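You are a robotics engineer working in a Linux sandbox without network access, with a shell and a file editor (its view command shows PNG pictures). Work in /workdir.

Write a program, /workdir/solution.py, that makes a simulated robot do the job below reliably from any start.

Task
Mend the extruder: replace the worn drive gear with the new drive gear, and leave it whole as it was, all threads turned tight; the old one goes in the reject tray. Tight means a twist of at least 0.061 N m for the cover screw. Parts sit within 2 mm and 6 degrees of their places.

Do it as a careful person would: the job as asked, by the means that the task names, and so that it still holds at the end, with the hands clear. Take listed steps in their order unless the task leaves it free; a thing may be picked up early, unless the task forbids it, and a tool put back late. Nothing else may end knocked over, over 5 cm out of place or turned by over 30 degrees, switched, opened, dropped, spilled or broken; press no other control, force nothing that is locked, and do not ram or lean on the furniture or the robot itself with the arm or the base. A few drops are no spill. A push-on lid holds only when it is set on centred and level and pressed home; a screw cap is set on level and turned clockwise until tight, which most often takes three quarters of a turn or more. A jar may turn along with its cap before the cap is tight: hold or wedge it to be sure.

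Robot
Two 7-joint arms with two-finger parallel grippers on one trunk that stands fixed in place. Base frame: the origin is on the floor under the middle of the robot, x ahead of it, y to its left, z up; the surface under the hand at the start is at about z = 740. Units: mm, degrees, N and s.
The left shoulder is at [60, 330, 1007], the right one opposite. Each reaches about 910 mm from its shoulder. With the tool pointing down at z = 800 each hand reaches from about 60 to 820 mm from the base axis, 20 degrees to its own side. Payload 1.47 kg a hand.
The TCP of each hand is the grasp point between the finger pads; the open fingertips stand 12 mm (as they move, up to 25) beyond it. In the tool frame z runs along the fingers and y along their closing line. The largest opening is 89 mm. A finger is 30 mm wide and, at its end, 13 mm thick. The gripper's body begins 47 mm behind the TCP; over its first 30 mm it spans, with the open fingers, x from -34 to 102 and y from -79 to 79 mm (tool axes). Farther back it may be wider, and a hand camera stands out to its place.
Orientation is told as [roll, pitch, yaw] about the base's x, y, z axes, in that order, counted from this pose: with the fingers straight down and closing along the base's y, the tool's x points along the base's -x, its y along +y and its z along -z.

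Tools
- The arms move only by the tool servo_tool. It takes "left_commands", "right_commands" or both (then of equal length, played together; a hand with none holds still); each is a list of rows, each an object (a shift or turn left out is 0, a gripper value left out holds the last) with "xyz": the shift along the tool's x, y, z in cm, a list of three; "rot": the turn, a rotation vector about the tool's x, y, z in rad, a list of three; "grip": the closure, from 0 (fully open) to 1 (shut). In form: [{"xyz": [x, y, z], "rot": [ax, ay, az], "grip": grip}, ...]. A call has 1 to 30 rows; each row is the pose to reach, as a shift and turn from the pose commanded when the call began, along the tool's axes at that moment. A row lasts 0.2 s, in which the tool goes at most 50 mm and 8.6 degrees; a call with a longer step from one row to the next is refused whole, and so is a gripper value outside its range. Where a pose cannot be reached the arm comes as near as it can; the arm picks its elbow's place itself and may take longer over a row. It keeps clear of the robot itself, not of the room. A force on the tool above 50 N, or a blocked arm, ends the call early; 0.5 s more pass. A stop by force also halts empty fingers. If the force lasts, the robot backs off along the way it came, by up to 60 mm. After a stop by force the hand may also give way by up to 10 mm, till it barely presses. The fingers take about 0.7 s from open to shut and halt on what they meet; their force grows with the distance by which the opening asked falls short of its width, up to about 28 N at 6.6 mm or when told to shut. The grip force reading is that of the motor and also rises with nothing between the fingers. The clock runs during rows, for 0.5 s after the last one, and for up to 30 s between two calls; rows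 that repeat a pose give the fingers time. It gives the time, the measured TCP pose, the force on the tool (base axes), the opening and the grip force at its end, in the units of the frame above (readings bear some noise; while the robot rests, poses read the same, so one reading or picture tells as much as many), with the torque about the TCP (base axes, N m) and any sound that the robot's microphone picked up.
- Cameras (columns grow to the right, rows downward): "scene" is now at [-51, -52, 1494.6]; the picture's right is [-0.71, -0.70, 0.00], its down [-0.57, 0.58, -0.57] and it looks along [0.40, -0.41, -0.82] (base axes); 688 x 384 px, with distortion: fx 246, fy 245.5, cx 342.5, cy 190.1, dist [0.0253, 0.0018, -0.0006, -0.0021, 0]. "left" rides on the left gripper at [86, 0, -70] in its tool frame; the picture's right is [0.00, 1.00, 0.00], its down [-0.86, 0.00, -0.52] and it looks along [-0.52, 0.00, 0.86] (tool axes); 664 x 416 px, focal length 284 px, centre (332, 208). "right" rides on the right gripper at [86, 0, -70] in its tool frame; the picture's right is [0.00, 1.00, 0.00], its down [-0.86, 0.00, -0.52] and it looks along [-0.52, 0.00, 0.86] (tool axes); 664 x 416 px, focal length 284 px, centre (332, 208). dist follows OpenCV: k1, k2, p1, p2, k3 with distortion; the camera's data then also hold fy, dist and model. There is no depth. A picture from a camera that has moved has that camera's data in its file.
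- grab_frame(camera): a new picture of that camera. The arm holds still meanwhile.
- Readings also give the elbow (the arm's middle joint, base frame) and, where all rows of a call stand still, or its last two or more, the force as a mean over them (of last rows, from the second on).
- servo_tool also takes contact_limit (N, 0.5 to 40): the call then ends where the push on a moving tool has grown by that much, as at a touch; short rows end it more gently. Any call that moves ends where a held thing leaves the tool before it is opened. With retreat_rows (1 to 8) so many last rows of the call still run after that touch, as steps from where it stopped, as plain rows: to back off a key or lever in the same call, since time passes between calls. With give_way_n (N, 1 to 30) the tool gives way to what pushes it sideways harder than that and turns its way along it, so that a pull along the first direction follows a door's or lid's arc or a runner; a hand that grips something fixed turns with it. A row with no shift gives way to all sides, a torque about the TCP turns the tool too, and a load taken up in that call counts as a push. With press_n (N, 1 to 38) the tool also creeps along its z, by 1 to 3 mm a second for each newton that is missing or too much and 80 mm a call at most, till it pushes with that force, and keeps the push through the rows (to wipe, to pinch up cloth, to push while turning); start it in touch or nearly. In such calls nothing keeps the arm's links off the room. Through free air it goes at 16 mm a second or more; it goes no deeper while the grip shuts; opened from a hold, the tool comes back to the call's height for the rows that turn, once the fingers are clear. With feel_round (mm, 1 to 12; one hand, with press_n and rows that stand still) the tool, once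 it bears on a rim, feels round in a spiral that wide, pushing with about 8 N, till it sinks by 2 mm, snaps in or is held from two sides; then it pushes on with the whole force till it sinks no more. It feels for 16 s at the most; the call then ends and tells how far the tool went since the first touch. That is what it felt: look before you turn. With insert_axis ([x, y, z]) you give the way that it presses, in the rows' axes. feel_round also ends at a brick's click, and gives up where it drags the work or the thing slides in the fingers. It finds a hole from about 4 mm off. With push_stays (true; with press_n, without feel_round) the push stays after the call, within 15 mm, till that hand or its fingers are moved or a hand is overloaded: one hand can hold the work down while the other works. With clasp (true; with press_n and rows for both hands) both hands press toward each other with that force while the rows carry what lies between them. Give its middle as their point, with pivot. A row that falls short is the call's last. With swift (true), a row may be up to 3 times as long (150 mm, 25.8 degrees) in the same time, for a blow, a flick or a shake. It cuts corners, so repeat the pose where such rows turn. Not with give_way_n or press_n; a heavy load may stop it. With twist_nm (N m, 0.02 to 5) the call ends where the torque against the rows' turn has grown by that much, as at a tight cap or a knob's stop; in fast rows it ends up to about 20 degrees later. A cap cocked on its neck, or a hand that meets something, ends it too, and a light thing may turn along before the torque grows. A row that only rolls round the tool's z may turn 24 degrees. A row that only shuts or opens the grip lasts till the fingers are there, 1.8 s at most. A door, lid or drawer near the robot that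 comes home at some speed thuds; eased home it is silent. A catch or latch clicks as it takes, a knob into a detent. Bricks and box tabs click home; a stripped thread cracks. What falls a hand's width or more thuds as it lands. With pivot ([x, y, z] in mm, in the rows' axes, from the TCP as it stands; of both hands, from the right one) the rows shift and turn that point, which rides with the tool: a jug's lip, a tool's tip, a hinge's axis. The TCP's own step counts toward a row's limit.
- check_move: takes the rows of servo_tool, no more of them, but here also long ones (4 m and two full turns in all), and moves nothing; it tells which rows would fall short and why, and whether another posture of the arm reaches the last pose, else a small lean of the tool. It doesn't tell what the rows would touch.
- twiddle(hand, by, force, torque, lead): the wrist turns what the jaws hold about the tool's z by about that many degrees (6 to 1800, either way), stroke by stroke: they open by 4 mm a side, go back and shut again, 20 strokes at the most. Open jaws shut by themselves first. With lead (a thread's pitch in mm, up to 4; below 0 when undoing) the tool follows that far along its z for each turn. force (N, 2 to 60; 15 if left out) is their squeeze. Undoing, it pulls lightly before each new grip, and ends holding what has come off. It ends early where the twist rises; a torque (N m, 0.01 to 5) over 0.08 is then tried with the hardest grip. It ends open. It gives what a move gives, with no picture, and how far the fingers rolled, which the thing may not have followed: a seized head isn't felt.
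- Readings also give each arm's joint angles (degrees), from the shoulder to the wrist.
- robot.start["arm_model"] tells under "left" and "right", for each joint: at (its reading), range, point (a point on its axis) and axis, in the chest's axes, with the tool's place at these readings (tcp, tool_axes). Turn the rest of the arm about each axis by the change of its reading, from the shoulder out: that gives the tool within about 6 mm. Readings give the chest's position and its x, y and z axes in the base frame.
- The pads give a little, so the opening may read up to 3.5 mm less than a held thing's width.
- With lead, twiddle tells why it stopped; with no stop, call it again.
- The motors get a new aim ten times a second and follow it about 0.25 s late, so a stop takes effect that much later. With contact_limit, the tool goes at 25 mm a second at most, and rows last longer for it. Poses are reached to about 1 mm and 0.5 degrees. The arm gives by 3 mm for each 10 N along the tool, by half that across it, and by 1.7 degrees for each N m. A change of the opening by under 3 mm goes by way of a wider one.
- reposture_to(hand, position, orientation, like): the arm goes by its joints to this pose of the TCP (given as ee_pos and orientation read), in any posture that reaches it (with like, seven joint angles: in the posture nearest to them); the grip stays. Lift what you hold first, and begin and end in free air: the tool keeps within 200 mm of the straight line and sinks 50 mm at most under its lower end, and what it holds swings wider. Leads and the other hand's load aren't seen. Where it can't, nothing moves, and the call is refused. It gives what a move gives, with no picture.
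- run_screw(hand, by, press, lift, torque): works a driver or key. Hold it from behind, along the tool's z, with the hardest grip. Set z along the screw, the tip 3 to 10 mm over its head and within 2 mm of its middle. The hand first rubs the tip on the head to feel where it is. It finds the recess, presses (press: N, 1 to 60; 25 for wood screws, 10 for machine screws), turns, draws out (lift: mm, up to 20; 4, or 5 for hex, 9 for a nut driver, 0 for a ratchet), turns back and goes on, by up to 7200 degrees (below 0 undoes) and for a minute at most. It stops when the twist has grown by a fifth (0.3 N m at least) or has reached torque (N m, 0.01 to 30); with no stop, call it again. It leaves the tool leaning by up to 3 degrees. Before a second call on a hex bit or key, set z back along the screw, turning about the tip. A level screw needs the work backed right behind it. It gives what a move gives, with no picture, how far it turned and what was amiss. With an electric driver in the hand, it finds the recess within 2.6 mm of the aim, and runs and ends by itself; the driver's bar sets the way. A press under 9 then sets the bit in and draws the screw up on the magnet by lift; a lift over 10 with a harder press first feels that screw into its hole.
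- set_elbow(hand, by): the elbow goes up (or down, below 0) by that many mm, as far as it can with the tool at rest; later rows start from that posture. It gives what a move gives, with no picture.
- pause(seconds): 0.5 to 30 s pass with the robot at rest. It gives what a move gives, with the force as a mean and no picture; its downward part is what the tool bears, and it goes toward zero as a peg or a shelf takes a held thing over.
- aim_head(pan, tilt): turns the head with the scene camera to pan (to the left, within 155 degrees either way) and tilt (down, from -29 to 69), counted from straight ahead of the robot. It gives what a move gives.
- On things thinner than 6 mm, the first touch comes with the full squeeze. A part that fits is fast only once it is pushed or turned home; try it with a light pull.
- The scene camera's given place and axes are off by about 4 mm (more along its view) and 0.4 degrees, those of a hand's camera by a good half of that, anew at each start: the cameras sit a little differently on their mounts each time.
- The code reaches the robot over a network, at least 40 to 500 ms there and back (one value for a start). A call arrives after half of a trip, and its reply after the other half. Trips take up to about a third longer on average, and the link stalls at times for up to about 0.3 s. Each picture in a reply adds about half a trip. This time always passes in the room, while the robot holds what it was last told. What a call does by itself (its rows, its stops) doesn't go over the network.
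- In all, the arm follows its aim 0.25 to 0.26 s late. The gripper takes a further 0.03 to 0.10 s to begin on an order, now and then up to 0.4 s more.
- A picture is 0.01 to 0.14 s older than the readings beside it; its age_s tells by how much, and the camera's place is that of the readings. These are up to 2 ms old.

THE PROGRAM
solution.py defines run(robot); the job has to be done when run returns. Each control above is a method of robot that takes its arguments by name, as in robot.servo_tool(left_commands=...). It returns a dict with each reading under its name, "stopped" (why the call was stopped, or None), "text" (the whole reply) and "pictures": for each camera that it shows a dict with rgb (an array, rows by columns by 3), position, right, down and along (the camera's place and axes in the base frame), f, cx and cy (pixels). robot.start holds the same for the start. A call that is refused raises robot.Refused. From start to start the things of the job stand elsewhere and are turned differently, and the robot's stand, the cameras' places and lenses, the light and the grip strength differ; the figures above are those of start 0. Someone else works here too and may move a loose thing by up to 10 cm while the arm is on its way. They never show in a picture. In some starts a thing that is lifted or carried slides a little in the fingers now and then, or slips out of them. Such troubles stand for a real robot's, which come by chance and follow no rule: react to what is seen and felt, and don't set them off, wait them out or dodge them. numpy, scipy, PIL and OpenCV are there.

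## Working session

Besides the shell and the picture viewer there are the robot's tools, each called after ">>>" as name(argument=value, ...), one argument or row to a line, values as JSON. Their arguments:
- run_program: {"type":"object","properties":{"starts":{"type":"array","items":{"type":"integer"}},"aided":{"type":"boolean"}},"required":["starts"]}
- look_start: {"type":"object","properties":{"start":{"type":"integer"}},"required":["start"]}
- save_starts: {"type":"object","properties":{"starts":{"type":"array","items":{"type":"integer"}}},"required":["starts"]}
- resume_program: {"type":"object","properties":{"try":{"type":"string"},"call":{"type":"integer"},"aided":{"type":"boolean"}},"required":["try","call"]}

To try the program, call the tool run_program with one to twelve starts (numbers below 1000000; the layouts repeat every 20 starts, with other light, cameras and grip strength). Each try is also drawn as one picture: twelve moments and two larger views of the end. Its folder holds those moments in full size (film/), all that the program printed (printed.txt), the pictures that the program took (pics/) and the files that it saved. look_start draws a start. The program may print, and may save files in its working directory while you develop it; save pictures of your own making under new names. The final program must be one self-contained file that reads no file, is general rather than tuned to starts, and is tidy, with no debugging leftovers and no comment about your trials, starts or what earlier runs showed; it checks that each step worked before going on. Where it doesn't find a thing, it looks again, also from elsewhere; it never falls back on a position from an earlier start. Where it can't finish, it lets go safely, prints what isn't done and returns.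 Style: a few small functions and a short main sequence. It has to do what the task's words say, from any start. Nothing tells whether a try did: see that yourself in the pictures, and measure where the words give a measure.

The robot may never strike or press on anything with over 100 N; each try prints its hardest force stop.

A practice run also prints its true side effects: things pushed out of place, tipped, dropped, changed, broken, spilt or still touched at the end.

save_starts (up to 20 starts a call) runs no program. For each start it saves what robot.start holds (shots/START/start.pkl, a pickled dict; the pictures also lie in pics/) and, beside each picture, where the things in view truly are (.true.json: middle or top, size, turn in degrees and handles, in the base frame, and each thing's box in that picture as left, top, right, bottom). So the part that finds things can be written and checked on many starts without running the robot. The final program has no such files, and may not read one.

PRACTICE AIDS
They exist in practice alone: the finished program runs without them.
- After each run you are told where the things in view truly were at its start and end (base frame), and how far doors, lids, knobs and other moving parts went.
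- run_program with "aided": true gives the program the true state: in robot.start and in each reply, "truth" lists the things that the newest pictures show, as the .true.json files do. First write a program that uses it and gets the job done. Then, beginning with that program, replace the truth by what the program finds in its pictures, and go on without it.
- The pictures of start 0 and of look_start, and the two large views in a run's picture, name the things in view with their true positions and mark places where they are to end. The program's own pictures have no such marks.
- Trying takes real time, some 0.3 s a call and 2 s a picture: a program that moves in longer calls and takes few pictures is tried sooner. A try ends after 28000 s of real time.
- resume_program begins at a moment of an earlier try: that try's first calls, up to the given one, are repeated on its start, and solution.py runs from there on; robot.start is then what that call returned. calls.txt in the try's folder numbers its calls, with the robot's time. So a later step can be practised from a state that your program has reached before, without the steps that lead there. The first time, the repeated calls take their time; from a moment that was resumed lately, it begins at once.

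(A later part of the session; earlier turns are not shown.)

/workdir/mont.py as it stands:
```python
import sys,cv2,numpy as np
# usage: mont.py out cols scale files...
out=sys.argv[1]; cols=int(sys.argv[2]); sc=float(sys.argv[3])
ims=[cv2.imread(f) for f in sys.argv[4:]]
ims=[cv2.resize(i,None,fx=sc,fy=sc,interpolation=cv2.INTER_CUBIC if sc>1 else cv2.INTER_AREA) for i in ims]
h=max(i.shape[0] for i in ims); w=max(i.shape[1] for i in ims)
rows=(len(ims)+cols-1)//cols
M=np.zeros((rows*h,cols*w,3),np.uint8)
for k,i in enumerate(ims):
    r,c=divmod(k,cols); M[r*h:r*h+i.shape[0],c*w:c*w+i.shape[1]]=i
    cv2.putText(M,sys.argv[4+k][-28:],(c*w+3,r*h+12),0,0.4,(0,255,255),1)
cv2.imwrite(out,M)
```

View /workdir/v/a.png

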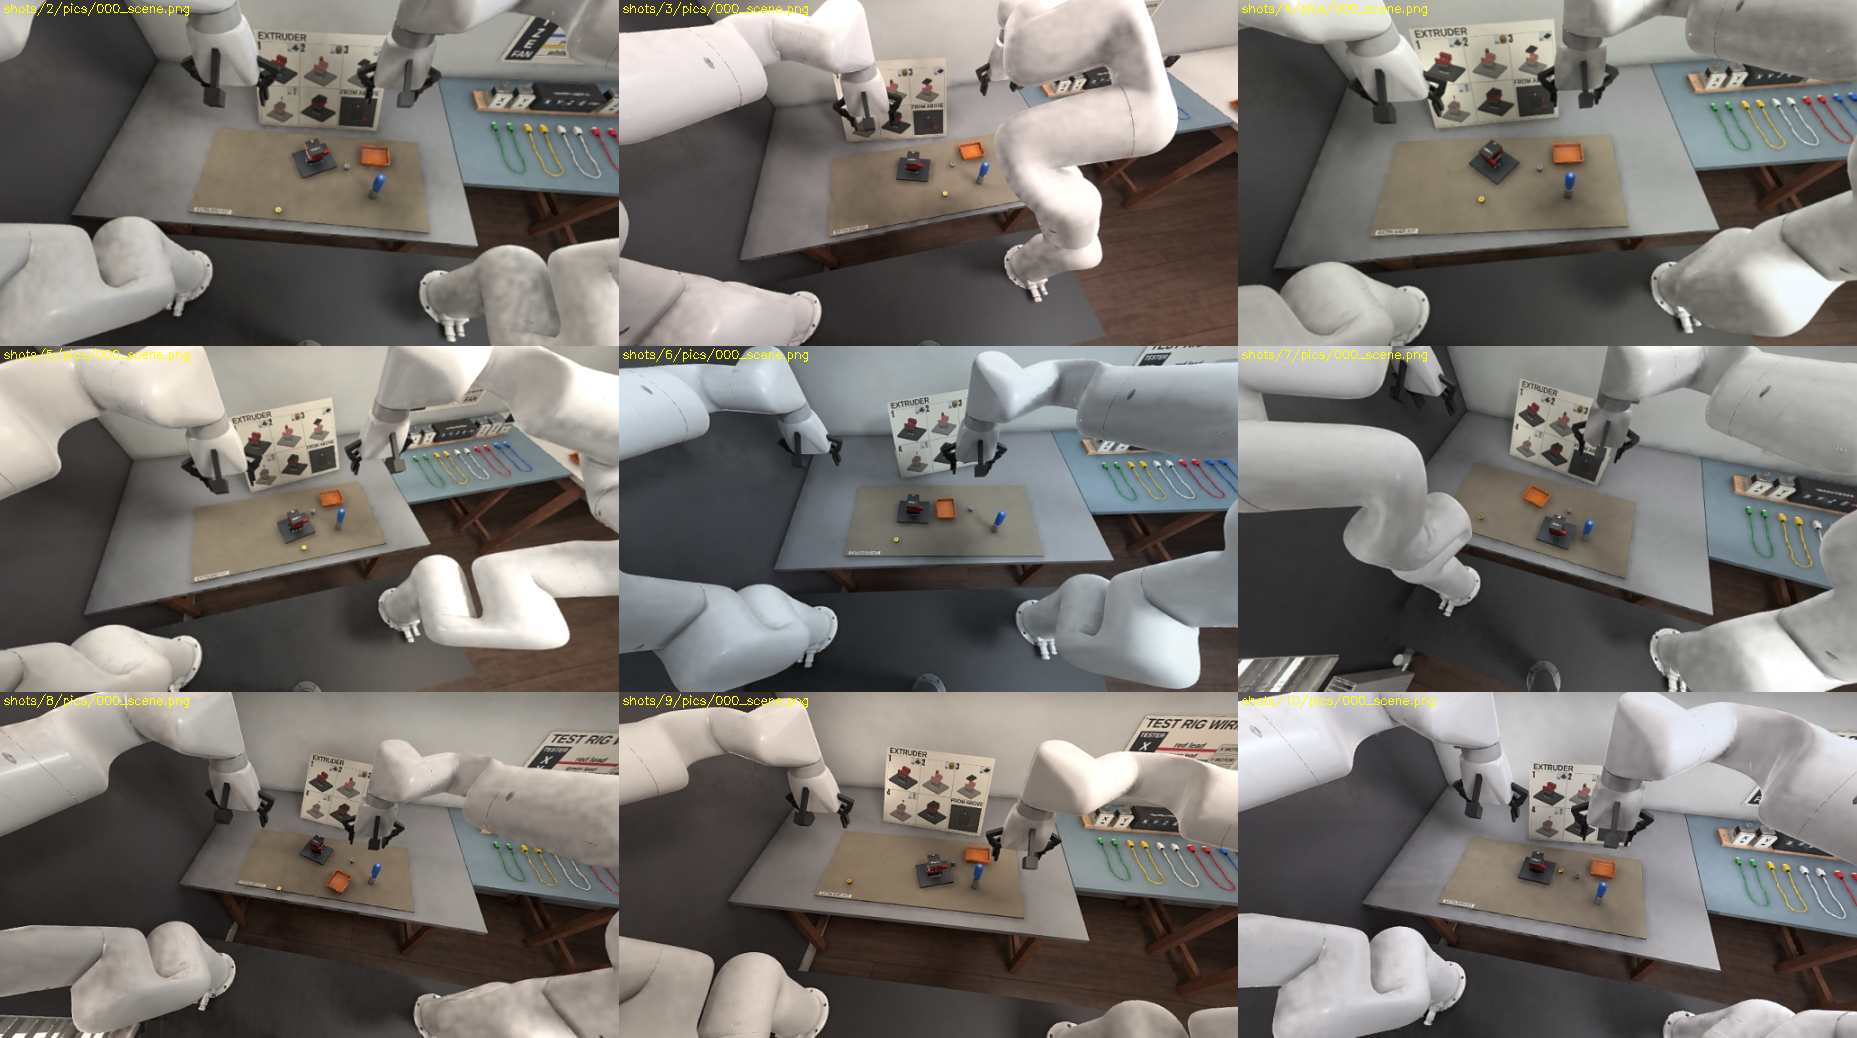

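View /workdir/v/b.png

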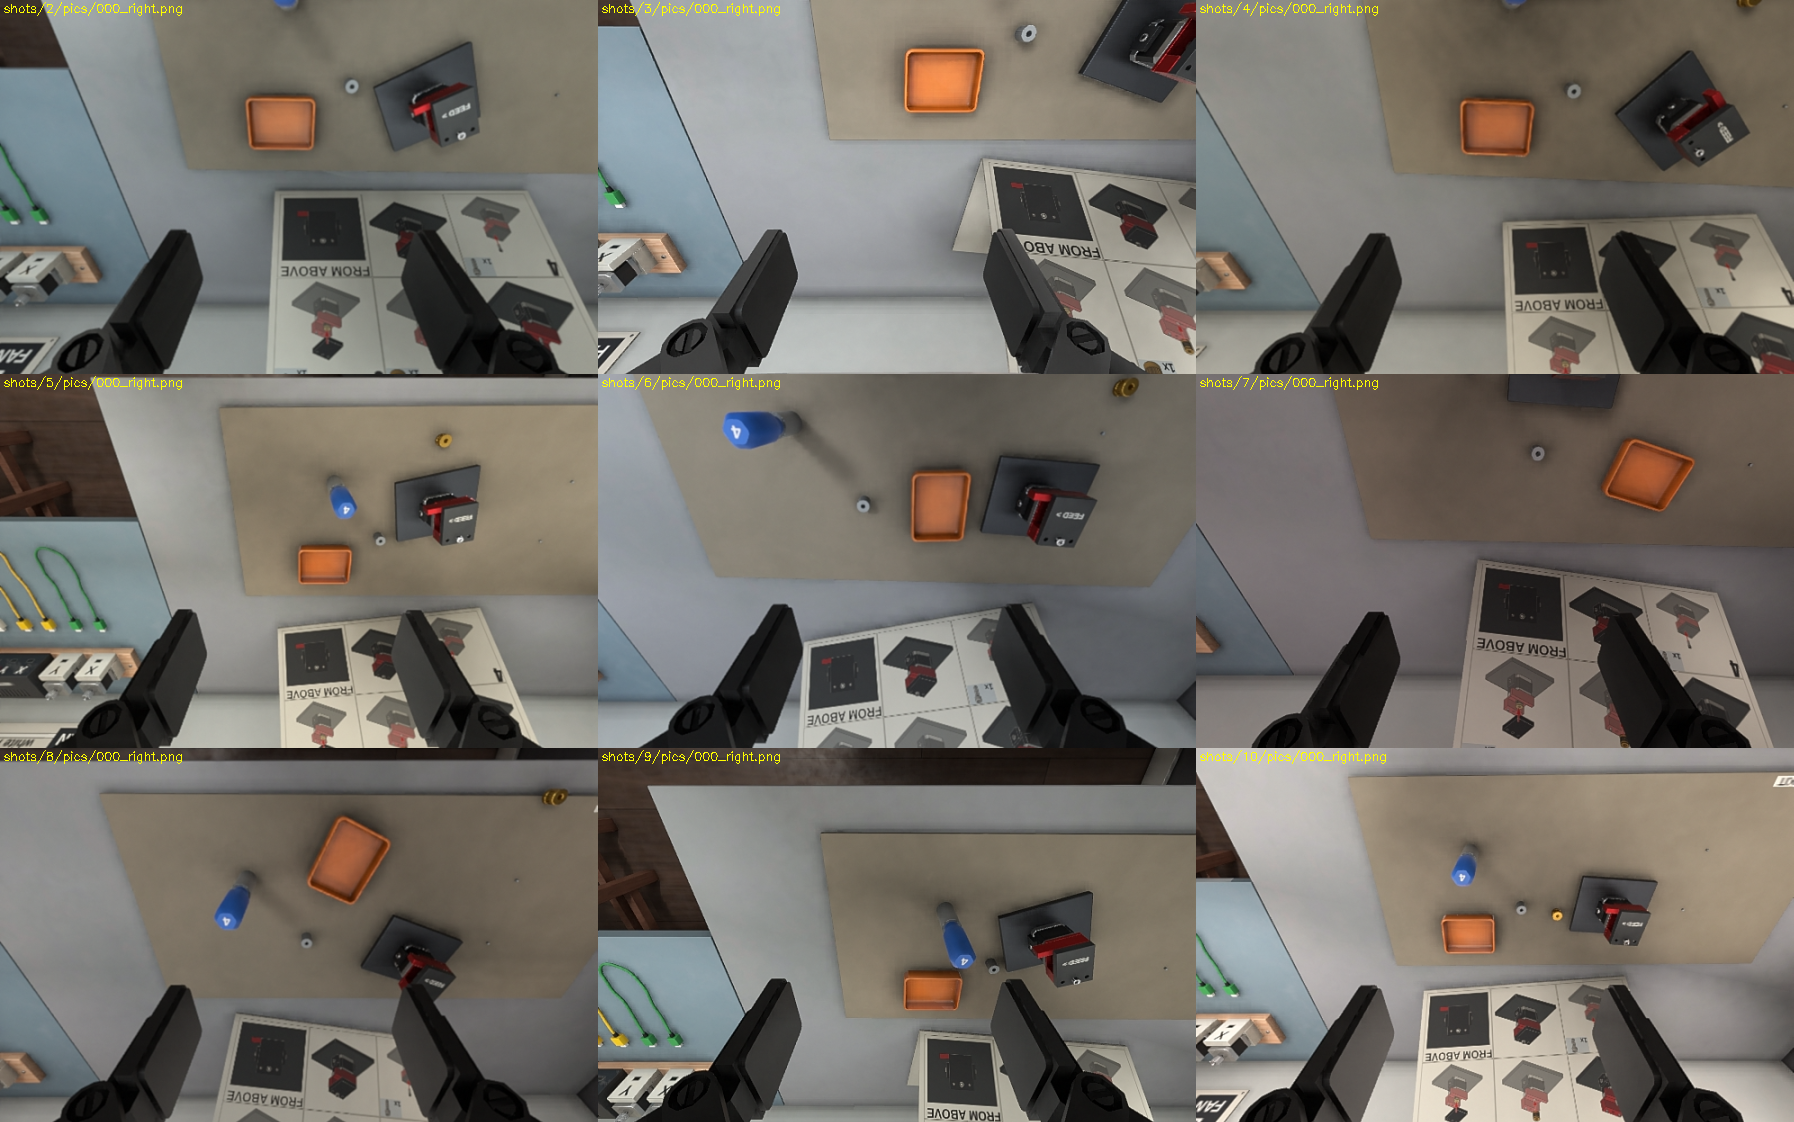

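```bash
cd /workdir; cat > lib0.py <<'E'
import numpy as np, cv2, json, pickle
from scipy.spatial.transform import Rotation as Rot
R0=np.diag([-1.,1.,-1.])
def rot(yaw=0,pitch=0,roll=0): return Rot.from_euler('xyz',[roll,pitch,yaw],degrees=True).as_matrix()@R0
class Bot:
    def __init__(s,robot):
        s.r=robot; s.last=robot.start; s.truth={}; s.n=0; s.note(robot.start)
    def note(s,res):
        s.last=res
        for t in res.get('truth',[]) or []: s.truth[t['name']]=t
        return res
    def pose(s,h):
        r,p,y=s.last[h+'_orientation']
        return np.array(s.last[h+'_ee_pos'],float),rot(y,p,r)
    def rows(s,h,p,R=None,step=45.,ang=8.,grip=None):
        p0,Rc=s.pose(h)
        R=Rc if R is None else R
        d=Rc.T@(np.array(p,float)-p0); rv=Rot.from_matrix(Rc.T@R).as_rotvec()
        n=max(1,int(np.ceil(np.linalg.norm(d)/step)),int(np.ceil(np.degrees(np.linalg.norm(rv))/ang)))
        out=[]
        for i in range(1,n+1):
            r={'xyz':list(map(float,d*i/n/10)),'rot':list(map(float,rv*i/n))}
            if grip is not None: r['grip']=grip
            out.append(r)
        return out
    def move(s,h,p,R=None,step=45.,grip=None,hold=0,**kw):
        while True:
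            rows=s.rows(h,p,R,step,grip=grip)
            done=len(rows)+hold<=30
            rows=rows+[rows[-1]]*hold if done else rows[:25]
            res=s.note(s.r.servo_tool(**{h+'_commands':rows},**kw))
            if done or res['stopped']: return res
    def grip(s,h,g,n=1):
        return s.note(s.r.servo_tool(**{h+'_commands':[{'grip':float(g)}]*n}))
    def snap(s,cam,name=None):
        res=s.r.grab_frame(camera=cam)
        for t in res.get('truth',[]) or []: s.truth[t['name']]=t
        pic=res['pictures'][cam]
        s.n+=1
        if name: pickle.dump((pic,res.get('truth'),{k:v for k,v in s.last.items() if k not in('pictures',)}),open(f'{s.n:02d}_{name}.pkl','wb'))
        return pic
    def show(s,h,tag=''):
        l=s.last
        print(tag,'t',l['t'],'pos',l[h+'_ee_pos'],'ori',l[h+'_orientation'],'F',l[h+'_contact_force'],'M',l[h+'_moment'],'w',l[h+'_width'],'gf',l[h+'_finger_force'],'J',l[h+'_joint angles'],'STOP',l['stopped'])
CAM=np.array([86.,0,-70]); ALONG=np.array([-0.5168,0,0.8561])
def view(target,dist,R):
    return np.array(target,float)-R@(CAM+ALONG*dist)
E
cat > ex1.py <<'E'
def run(robot):
    b=Bot(robot); h='right'
    print(robot.start.keys()); print(robot.start['truth'])
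    b.move('left',[350,400,1107])
    R=rot(0,-39)
    for y in (130,24,-90):
      for z,x in ((930,650),(800,605)):
        p=view([x,y,z],230,R)
        if z==800: 
            R2=rot(0,-20); p=view([x,y,z],230,R2); b.move(h,p,R2)
        else: b.move(h,p,R)
        b.show(h,'leaf'); res=b.last; print(res['pictures'].keys())
        b.snap(h,'leaf')
    E=np.array(b.truth['extruder cover']['centre'],float); yaw=b.truth['extruder cover']['yaw']+90
    b.move(h,[430,0,950],rot(0))
    for dy in (0,60,120,-60,-120):
        R=rot(yaw+dy); b.move(h,E+[0,0,35],R); b.show(h,'ext'); b.snap(h,'ext')
    print(b.last['text'])
    b.move(h,E+[0,0,100],rot(0))
    G=np.array(b.truth['new drive gear']['centre'],float)
    b.move(h,G+[0,0,170],rot(0));b.move(h,G+[0,0,30],rot(0)); b.snap(h,'gear'); b.move(h,G+[0,0,170],rot(0))
    D=np.array(b.truth['hex screwdriver']['centre'],float)
    b.move(h,D+[0,0,130],rot(0));b.snap(h,'drv');b.move(h,D+[-30,0,90],rot(0,-20));b.snap(h,'drv')
    b.move(h,D+[0,0,150],rot(0))
    print(b.truth)
E
cat lib0.py ex1.py > solution.py
```

```text
(no output)
```

>>> run_program(
  starts=[2],
  aided=true,
)

```text
start 2: the program ran to its end; ended at 51 s after 34 calls; force stops 0; side effects: none; picture: runs/003_start2/film.png
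truly, at the start (base frame, mm): extruder middle [437.0, 26.0, 786.0], turned -64.0 degrees; extruder cover middle [439.0, 26.0, 824.0], turned -64.0 degrees; new drive gear middle [253.0, 117.0, 755.0], turned 148.0 degrees; cover screw middle [456.0, 35.0, 823.0], turned -64.0 degrees; reject top [465.0, -171.0, 752.0], turned -91.0 degrees; hex screwdriver middle [325.0, -159.0, 809.0], turned -91.0 degrees; reject tray middle [465.0, -171.0, 759.0], turned -91.0 degrees; extruder kit board middle [387.0, 30.0, 770.0], turned -91.0 degrees; extruder leaflet middle [679.0, 24.0, 873.0], turned -90.0 degrees
truly, at the end (base frame, mm): extruder middle [437.0, 26.0, 786.0], turned -64.0 degrees; extruder cover middle [439.0, 26.0, 824.0], turned -64.0 degrees; new drive gear middle [253.0, 117.0, 755.0], turned 148.0 degrees; cover screw middle [456.0, 35.0, 823.0], turned -64.0 degrees; reject top [465.0, -171.0, 752.0], turned -91.0 degrees; hex screwdriver middle [325.0, -159.0, 809.0], turned -91.0 degrees; reject tray middle [465.0, -171.0, 759.0], turned -91.0 degrees; extruder kit board middle [387.0, 30.0, 770.0], turned -91.0 degrees; extruder leaflet middle [679.0, 24.0, 873.0], turned -90.0 degrees
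 31.1 pos [440.2, 24.7, 860.0] ori [0.1, -0.1, -33.9] F [-0.4, 0.3, -0.1] M [-0.01, 0.01, 0.0] w 88.9 gf 0.2 J [-20.1, 88.2, 103.1, 107.9, -84.2, 101.9, -57.6] STOP None
ext t 34.2 pos [439.2, 26.4, 858.7] ori [0.0, -0.1, -94.2] F [0.1, 0.1, -0.5] M [0.02, 0.01, -0.03] w 88.9 gf 0.0 J [-20.3, 85.7, 101.4, 107.7, -82.4, 99.6, 2.6] STOP None
t: 34.2
left_ee_pos: [350.2, 401.9, 1108.4]
left_orientation: [0.0, 0.0, 0.0]
left_contact_force: [0.2, 0.2, 0.6]
left_moment: [-0.02, 0.0, 0.0]
left_width: 88.6
left_finger_force: 0.1
left_joint angles: [44.7, -46.7, -34.8, 122.6, -24.8, 97.7, -164.2]
left_elbow: [-48.9, 481.9, 1238.4]
right_ee_pos: [439.2, 26.4, 858.7]
right_orientation: [0.0, -0.1, -94.2]
right_contact_force: [0.1, 0.1, -0.5]
right_moment: [0.02, 0.01, -0.03]
right_width: 88.9
right_finger_force: 0.0
right_joint angles: [-20.3, 85.7, 101.4, 107.7, -82.4, 99.6, 2.6]
right_elbow: [348.5, -384.7, 1038.8]
right joints allow a turn about the tool's z of: [170.0, -170.0]
chest position: [0.2, -0.0, 1007.1]
chest axes: [[1.0, 0.0, 0.0], [0.0, 1.0, 0.0], [0.0, 0.0, 1.0]]
head pan, tilt: [4.8, 59.6]
{'extruder': {'name': 'extruder', 'centre': [437.0, 26.0, 786.0], 'size': [120.0, 100.0, 77.0], 'yaw': -64.0, 'tilt': 0, 'foot_top_z': [748.0, 825.0]}, 'extruder cover': {'name': 'extruder cover', 'centre': [439.0, 26.0, 824.0], 'size': [42.0, 55.0, 9.0], 'yaw': -64.0, 'tilt': 0, 'foot_top_z': [820.0, 829.0]}, 'new drive gear': {'name': 'new drive gear', 'centre': [253.0, 117.0, 755.0], 'size': [16.0, 16.0, 15.0], 'yaw': 148.0, 'tilt': 0, 'foot_top_z': [748.0, 763.0]}, 'cover screw': {'name': 'cover screw', 'centre': [456.0, 35.0, 823.0], 'size': [8.0, 8.0, 21.0], 'yaw': -64.0, 'tilt': 0, 'foot_top_z': [813.0, 834.0]}, 'reject': {'name': 'reject', 'top': [465.0, -171.0, 752.0], 'size':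 [84.0, 64.0], 'yaw': -91.0}, 'hex screwdriver': {'name': 'hex screwdriver', 'centre': [325.0, -159.0, 809.0], 'size': [27.0, 23.0, 118.0], 'yaw': -91.0, 'tilt': 0, 'foot_top_z': [750.0, 868.0]}, 'reject tray': {'name': 'reject tray', 'centre': [465.0, -171.0, 759.0], 'size': [90.0, 70.0, 22.0], 'yaw': -91.0, 'tilt': 0, 'foot_top_z': [748.0, 770.0]}, 'extruder kit board': {'name': 'extruder kit board', 'centre': [387.0, 30.0, 770.0], 'size': [700.0, 320.0, 60.0], 'yaw': -91.0, 'tilt': 0, 'foot_top_z': [740.0, 800.0]}, 'extruder leaflet': {'name': 'extruder leaflet', 'centre': [679.0, 24.0, 873.0], 'size': [420.0, 193.0, 265.0], 'yaw': -90.0, 'tilt': 0, 'foot_top_z': [740.0, 1005.0]}}
```

```bash
cd /workdir; ls runs/003_start2 runs/003_start2/pics; cat runs/003_start2/calls.txt | cut -c1-200| head -40; head -c 5000 runs/003_start2/printed.txt
```

```text
runs/003_start2:
01_leaf.pkl
02_leaf.pkl
03_leaf.pkl
04_leaf.pkl
05_leaf.pkl
06_leaf.pkl
07_ext.pkl
08_ext.pkl
09_ext.pkl
10_ext.pkl
11_ext.pkl
12_gear.pkl
13_drv.pkl
14_drv.pkl
calls.txt
film
film.png
pics
printed.txt
solution.py

runs/003_start2/pics:
000_left.json
000_left.png
000_right.json
000_right.png
000_scene.json
000_scene.png
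003_right.json
003_right.png
006_right.json
006_right.png
008_right.json
008_right.png
011_right.json
011_right.png
013_right.json
013_right.png
015_right.json
015_right.png
019_right.json
019_right.png
022_right.json
022_right.png
024_right.json
024_right.png
027_right.json
027_right.png
029_right.json
029_right.png
034_right.json
034_right.png
038_right.json
038_right.png
040_right.json
040_right.png
1 1.9 s servo_tool
2 4.9 s servo_tool
3 5.3 s grab_frame
4 6.9 s servo_tool
5 7.3 s grab_frame
6 9.2 s servo_tool
7 9.5 s grab_frame
8 11.2 s servo_tool
9 11.5 s grab_frame
10 13.4 s servo_tool
11 13.7 s grab_frame
12 16.2 s servo_tool
13 16.5 s grab_frame
14 18.5 s servo_tool
15 20.1 s servo_tool
16 20.5 s grab_frame
17 23.9 s servo_tool
18 24.3 s grab_frame
19 25.7 s servo_tool
20 26.1 s grab_frame
21 31.1 s servo_tool
22 31.5 s grab_frame
23 34.2 s servo_tool
24 34.6 s grab_frame
25 38.0 s servo_tool
26 39.9 s servo_tool
27 41.6 s servo_tool
28 41.9 s grab_frame
29 44.5 s servo_tool
30 46.8 s servo_tool
31 47.2 s grab_frame
32 48.8 s servo_tool
33 49.2 s grab_frame
34 50.8 s servo_tool
dict_keys(['stopped', 'text', 't', 'left_ee_pos', 'left_orientation', 'left_contact_force', 'left_moment', 'left_width', 'left_finger_force', 'left_joint angles', 'left_elbow', 'right_ee_pos', 'right_orientation', 'right_contact_force', 'right_moment', 'right_width', 'right_finger_force', 'right_joint angles', 'right_elbow', 'chest position', 'chest axes', 'head pan, tilt', 'truth', 'pictures', 'arm_model'])
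[{'name': 'extruder', 'centre': [437.0, 26.0, 786.0], 'size': [120.0, 100.0, 77.0], 'yaw': -64.0, 'tilt': 0, 'foot_top_z': [748.0, 825.0]}, {'name': 'extruder cover', 'centre': [439.0, 26.0, 824.0], 'size': [42.0, 55.0, 9.0], 'yaw': -64.0, 'tilt': 0, 'foot_top_z': [820.0, 829.0]}, {'name': 'new drive gear', 'centre': [253.0, 117.0, 755.0], 'size': [16.0, 16.0, 15.0], 'yaw': 148.0, 'tilt': 0, 'foot_top_z': [748.0, 763.0]}, {'name': 'cover screw', 'centre': [456.0, 35.0, 823.0], 'size': [8.0, 8.0, 21.0], 'yaw': -64.0, 'tilt': 0, 'foot_top_z': [813.0, 834.0]}, {'name': 'reject', 'top': [465.0, -171.0, 752.0], 'size': [84.0, 64.0], 'yaw': -91.0}, {'name': 'hex screwdriver', 'centre': [325.0, -159.0, 809.0], 'size': [27.0, 23.0, 118.0], 'yaw': -91.0, 'tilt': 0, 'foot_top_z': [750.0, 868.0]}, {'name': 'reject tray', 'centre': [465.0, -171.0, 759.0], 'size': [90.0, 70.0, 22.0], 'yaw': -91.0, 'tilt': 0, 'foot_top_z': [748.0, 770.0]}, {'name': 'extruder kit board', 'centre': [387.0, 30.0, 770.0], 'size': [700.0, 320.0, 60.0], 'yaw': -91.0, 'tilt': 0, 'foot_top_z': [740.0, 800.0]}, {'name': 'extruder leaflet', 'centre': [679.0, 24.0, 873.0], 'size': [420.0, 193.0, 265.0], 'yaw': -90.0, 'tilt': 0, 'foot_top_z': [740.0, 1005.0]}]
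leaf t 4.9 pos [543.4, 130.9, 1011.1] ori [-0.3, -39.0, 0.2] F [-0.1, 0.6, 0.3] M [0.04, 0.01, 0.0] w 88.9 gf 0.1 J [87.2, 26.9, -44.4, 95.2, -16.8, 39.9, -119.1] STOP None
dict_keys([])
leaf t 6.9 pos [530.2, 132.2, 906.4] ori [0.2, -20.1, -0.2] F [0.3, 0.4, 0.3] M [-0.04, 0.03, 0.03] w 88.9 gf 0.0 J [72.6, 34.0, -30.4, 90.7, 2.2, 45.5, -132.5] STOP None
dict_keys([])
leaf t 9.2 pos [546.3, 23.0, 1009.1] ori [0.1, -38.8, 0.5] F [0.0, 0.5, -0.5] M [-0.01, -0.03, -0.01] w 88.9 gf 0.1 J [91.0, 9.7, -52.0, 115.1, -32.2, 32.3, -115.6] STOP None
dict_keys([])
leaf t 11.2 pos [534.0, 22.8, 907.5] ori [0.2, -20.0, -0.5] F [-0.1, -0.5, 0.3] M [-0.03, 0.02, 0.0] w 88.9 gf 0.1 J [75.0, 20.7, -38.0, 111.5, -0.5, 36.4, -138.6] STOP None
dict_keys([])
leaf t 13.4 pos [541.9, -87.1, 1007.2] ori [-0.1, -39.1, 0.2] F [-0.4, 1.2, 0.7] M [-0.04, -0.02, 0.0] w 88.9 gf 0.0 J [82.1, -9.6, -49.7, 128.9, -53.4, 33.0, -109.6] STOP None
dict_keys([])
leaf t 16.2 pos [530.4, -93.3, 906.8] ori [-0.4, -20.1, 0.1] F [-0.4, 0.2, 0.6] M [0.01, 0.0, 0.0] w 88.9 gf 0.1 J [84.6, 8.5, -56.1, 128.1, -6.2, 29.9, -145.3] STOP None
dict_keys([])
ext t 20.1 pos [440.0, 27.0, 858.4] ori [0.1, 0.1, 26.2] F [-0.4, 0.8, -0.5] M [0.02, -0.04, 0.01] w 88.9 gf 0.0 J [79.7, 21.8, -39.6, 113.3, 17.8, 51.1, -175.5] STOP None
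ext t 23.9 pos [437.4, 27.3, 858.8] ori [0.0, 0.1, 83.9] F [-0.7, -0.9, 0.0] M [0.01, 0.0, -0.01] w 88.9 gf 0.1 J [-20.2, 86.1, 101.6, 107.9, -82.6, 100.0, -175.2] STOP None
ext t 25.7 pos [437.0, 27.4, 858.8] ori [0.0, 0.1, 84.4] F [-1.0, -0.2, 0.4] M [0.01, 0.01, -0.02] w 88.9 gf 0.0 J [-19.3, 90.1, 104.3, 107.8, -85.6, 103.7, -175.4] STOP None
ext t 31.1 pos [440.2, 24.7, 860.0] ori [0.1, -0.1, -33.9] F [-0.4, 0.3, -0.1] M [-0.01, 0.01, 0.0] w 88.9 gf 0.2 J [-20.1, 88.2, 103.1, 107.9, -84.2, 101.9, -57.6] STOP None
ext t 34.2 pos [439.2, 26.4, 858.7] ori [0.0, -0.1, -94.2] F [0.1, 0.1, -0.5] M [0.02, 0.01, -0.03] w 88.9 gf 0.0 J [-20.3, 85.7, 101.4, 107.7, -82.4, 99.6, 2.6] STOP None
t: 34.2
left_ee_pos: [350.2, 401.9, 1108.4]
left_orientation: [0.0, 0.0, 0.0]
left_contact_force: [0.2, 0.2, 0.6]
left_moment: [-0.02, 0.0, 0.0]
left_width: 88.6
left_finger_force: 0.1
left_joint angles: [44.7, -46.7, -34.8, 122.6, -24.8, 97.7, -164.2]
left_elbow: [-48.9, 481.9, 1238.4]
right_ee_pos: [439.2, 26.4, 858.7]
right_orientation: [0.0, -0.1, -94.2]
right_contact_force: [0.1, 0.1, -0.5]
right_moment: [0.02, 0.01, -0.03]
right_width: 88.9
right_finger_force: 0.0
right_joint angles: [-20.3, 85.7, 101.4, 107.7, -82.4, 99.6, 2.6]
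right_elbow: [348.5, -384.7, 1038.8]
right joints allow a turn about the tool's z of: [170.0, -170.0]
chest position: [0.2, -0.0, 1007.1]
chest axes: [[1.0, 0.0, 0.0], [0.0, 1.0, 0.0], [0.0, 0.0, 1.0]]
head pan, tilt: [4.8, 59.6]
{'extruder': {'name': 'extruder', 'centre': [437.0, 26.0, 786.0], 'size': [120.0, 100.0, 77.0], 'yaw': -64.0, 'tilt': 0, 'foot_top_z': [748.0, 825.0]}, 'extruder cover': {'name': 'extruder cover', 'centre': [439.0, 26.0, 824.0], 'size': [42.0, 55.0, 9.0], 'yaw': -64.0, 'tilt': 0, 'foot_top_z': [820.0, 829.0]}, 'new drive gear': {'name': 'new drive gear', 'centre': [253.0, 117.0, 755.0], 'size': [16.0, 16.0, 15.0], 'yaw': 148.0, 'tilt': 0, 'foot_top_z': [748.0, 763.0]}, 'cover screw': {'name': 'cover screw', 'centre': [456.0, 35.0, 823.0], 'size': [8.0, 8.0, 21.0], 'yaw': -64.0, '
```

```bash
cd /workdir; P=runs/003_start2/pics; python3 - <<'E'
import cv2
for n in ['003','006','008','011','013','015']:
    im=cv2.imread(f'runs/003_start2/pics/{n}_right.png'); cv2.imwrite(f'v/l{n}.png',im[::-1,::-1])
E
python3 mont.py v/a.png 2 1.4 v/l003.png v/l013.png v/l006.png v/l015.png;  python3 mont.py v/b.png 2 1.4 $P/{019,022,027,029}_right.png; python3 mont.py v/c.png 2 1.4 $P/{034,038,040}_right.png v/l008.png
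```

```text
(no output)
```

View /workdir/v/a.png

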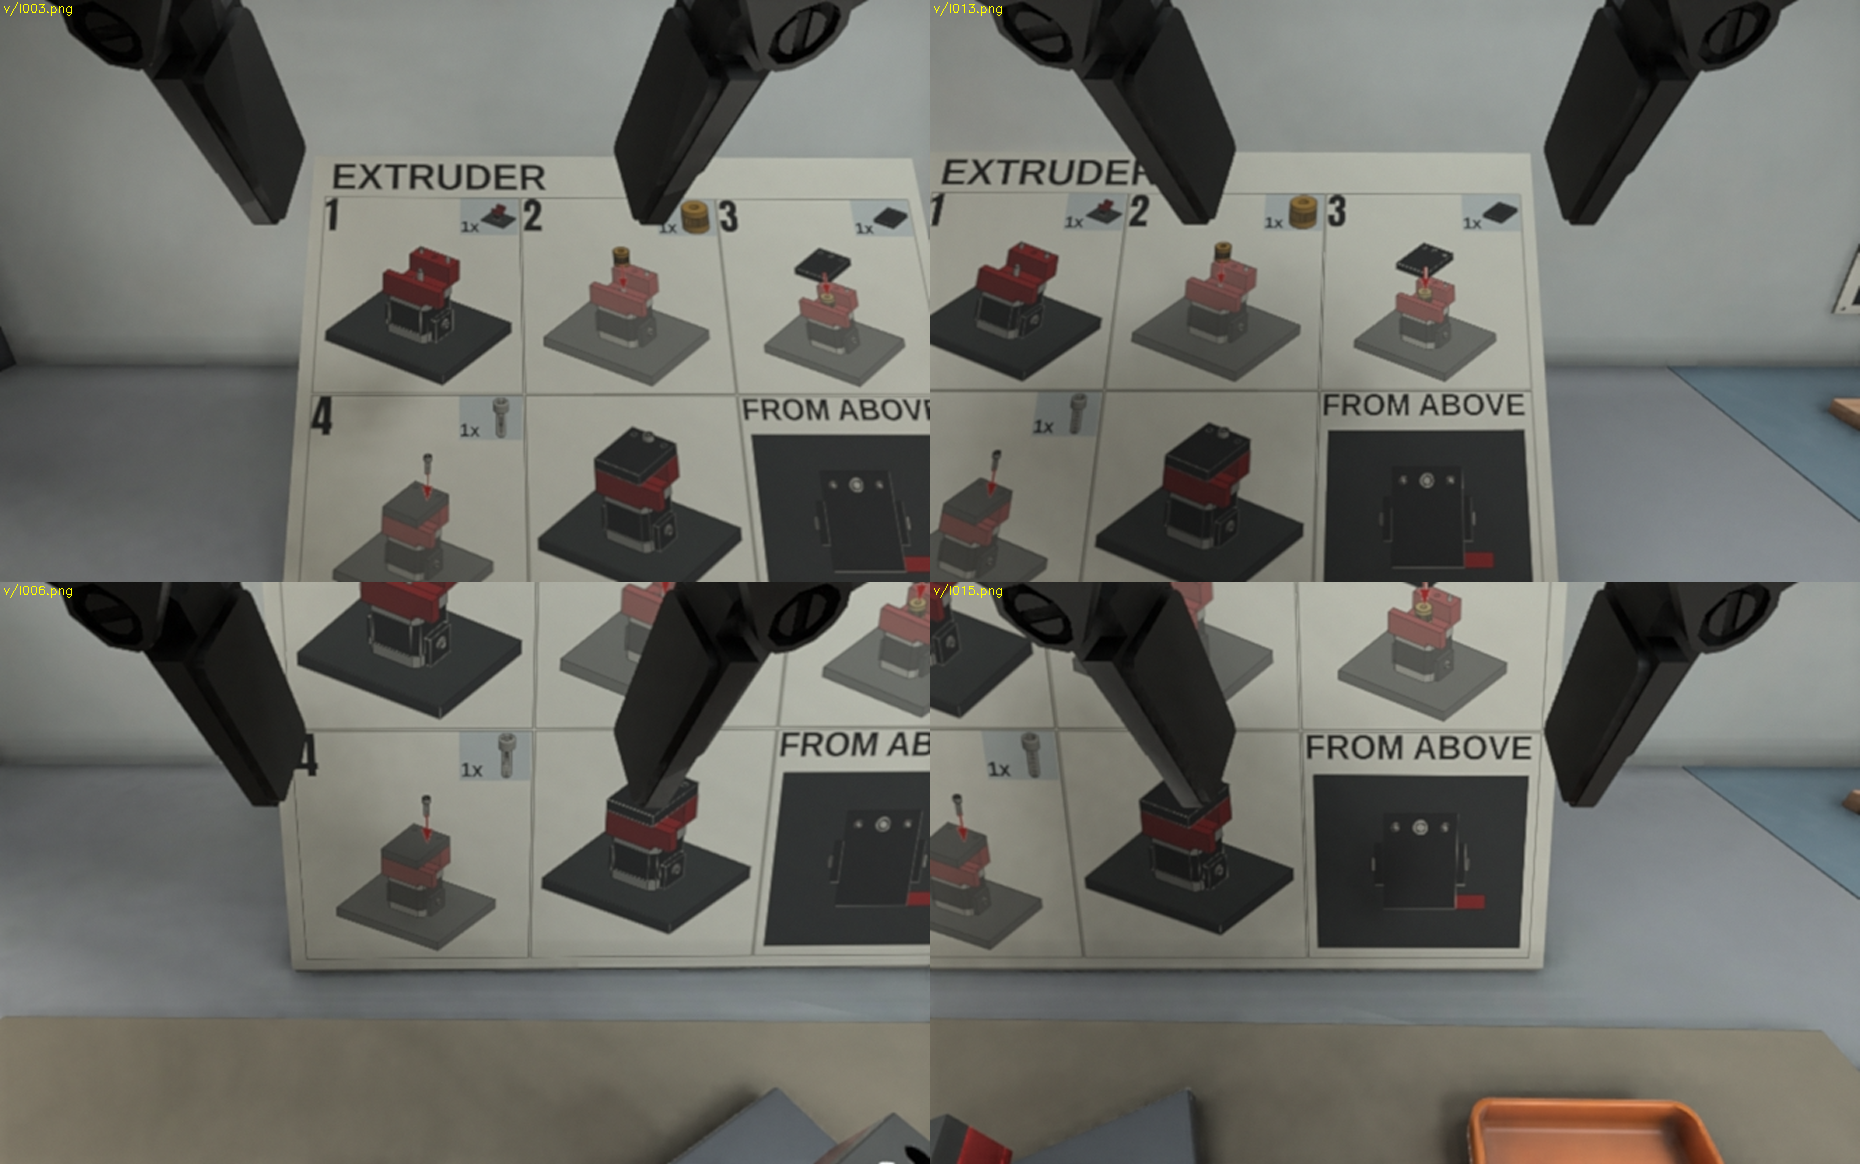

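View /workdir/v/b.png

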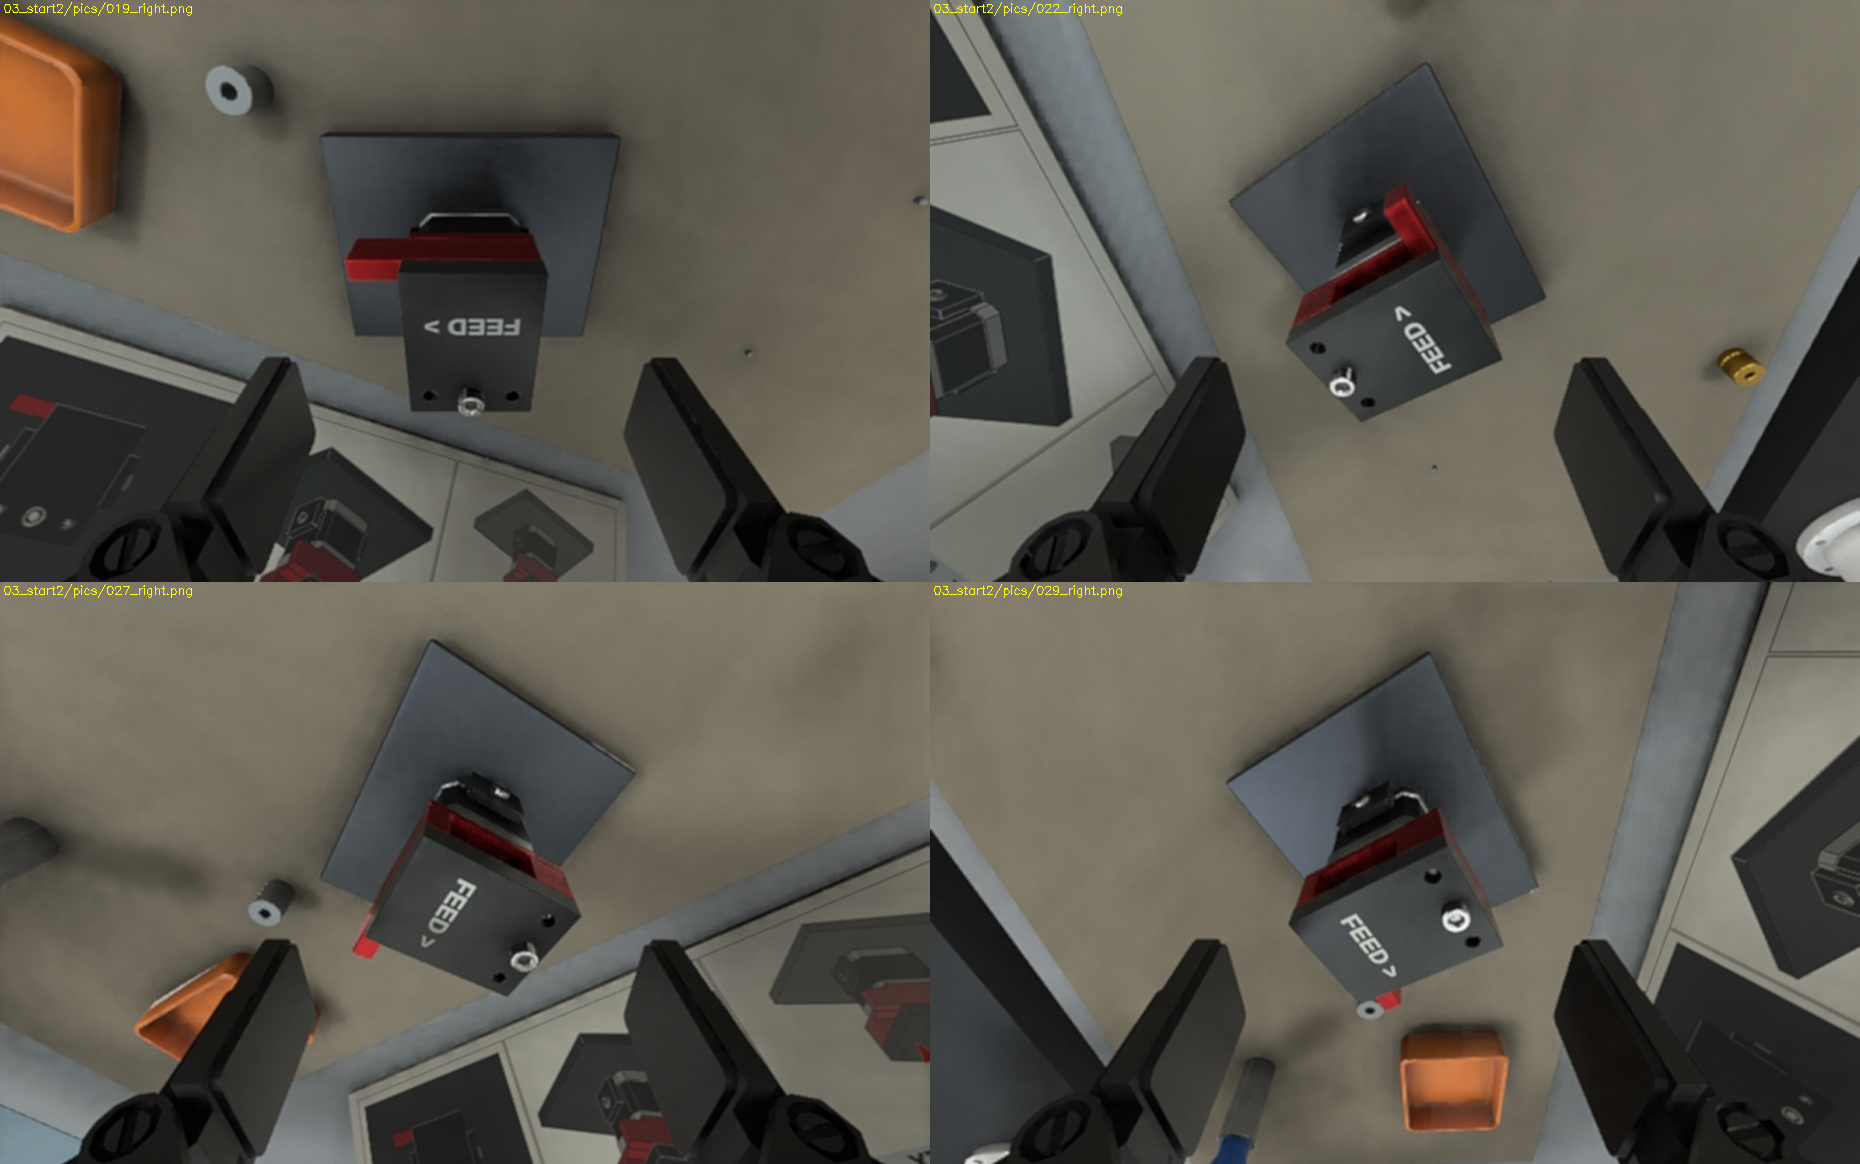

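View /workdir/v/c.png

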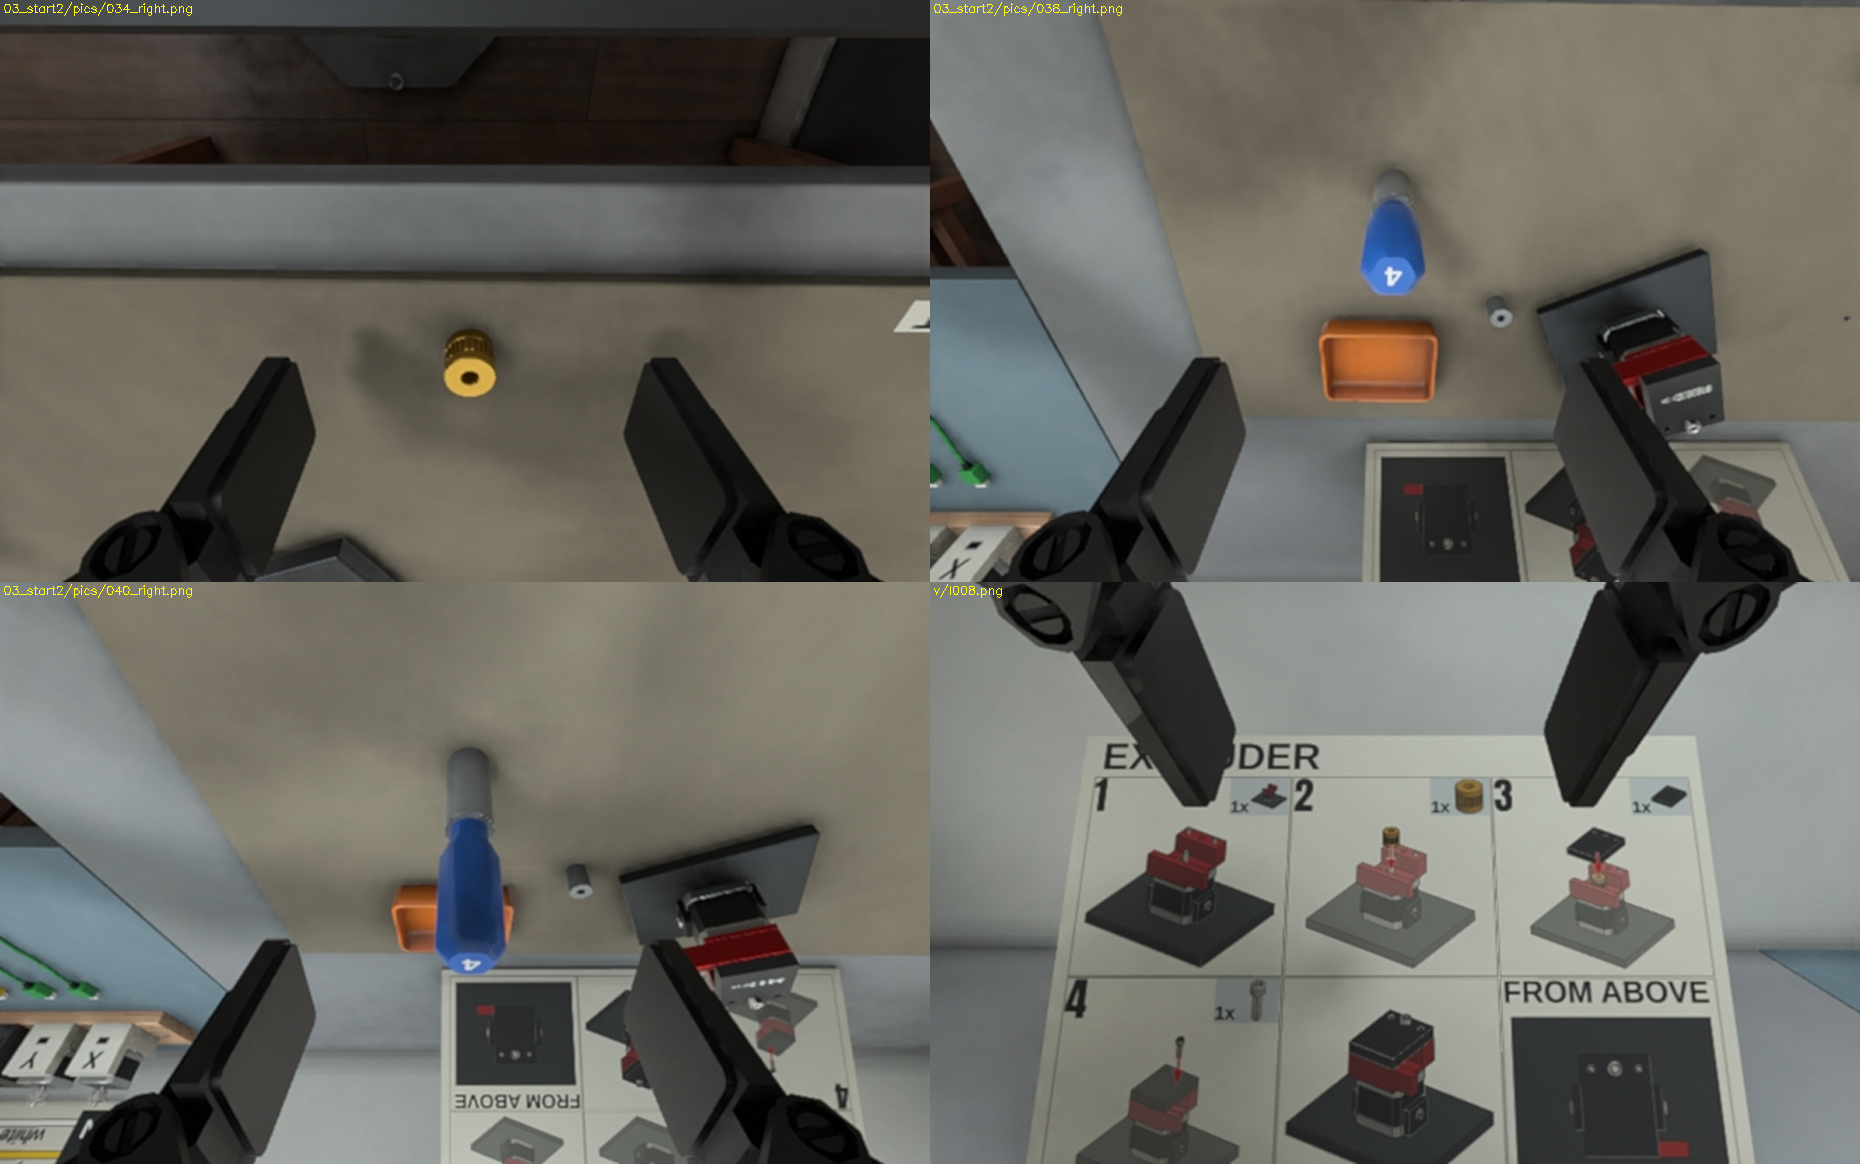

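```bash
cd /workdir; cat > ex2.py <<'E'
def run(robot):
    b=Bot(robot); h='right'
    b.move('left',[350,400,1107])
    b.move(h,[340,-40,900],rot(0))
    b.move(h,[320,-40,790],rot(0),hold=2); b.show(h)
    for g in (0,0.2,0.4,0.55,0.7,0.8,0.9,1.0):
        b.grip(h,g); b.show(h,f'grip {g}')
        b.move(h,[320,-40,778],rot(0)); 
        r=b.move(h,[320,-40,755],rot(0),step=1.0,contact_limit=3); b.show(h,'touch')
        r=b.note(robot.pause(seconds=0.6)); b.show(h,'  after')
        if g in (0.55,0.8,1.0): b.snap(h,'tip')
        b.move(h,[320,-40,790],rot(0))
    print(r['text'])
    b.grip(h,0.7)
    b.move(h,[320,-40,900],rot(-40))
    S=np.array(b.truth['cover screw']['centre'],float)
    b.move(h,[S[0],S[1],900],rot(-64),hold=2); b.show(h); print(b.last['text'])
    b.move(h,[S[0],S[1],865],rot(-64),hold=2); b.show(h); b.snap(h,'screw')
E
cat lib0.py ex2.py > solution.py
```

```text
(no output)
```

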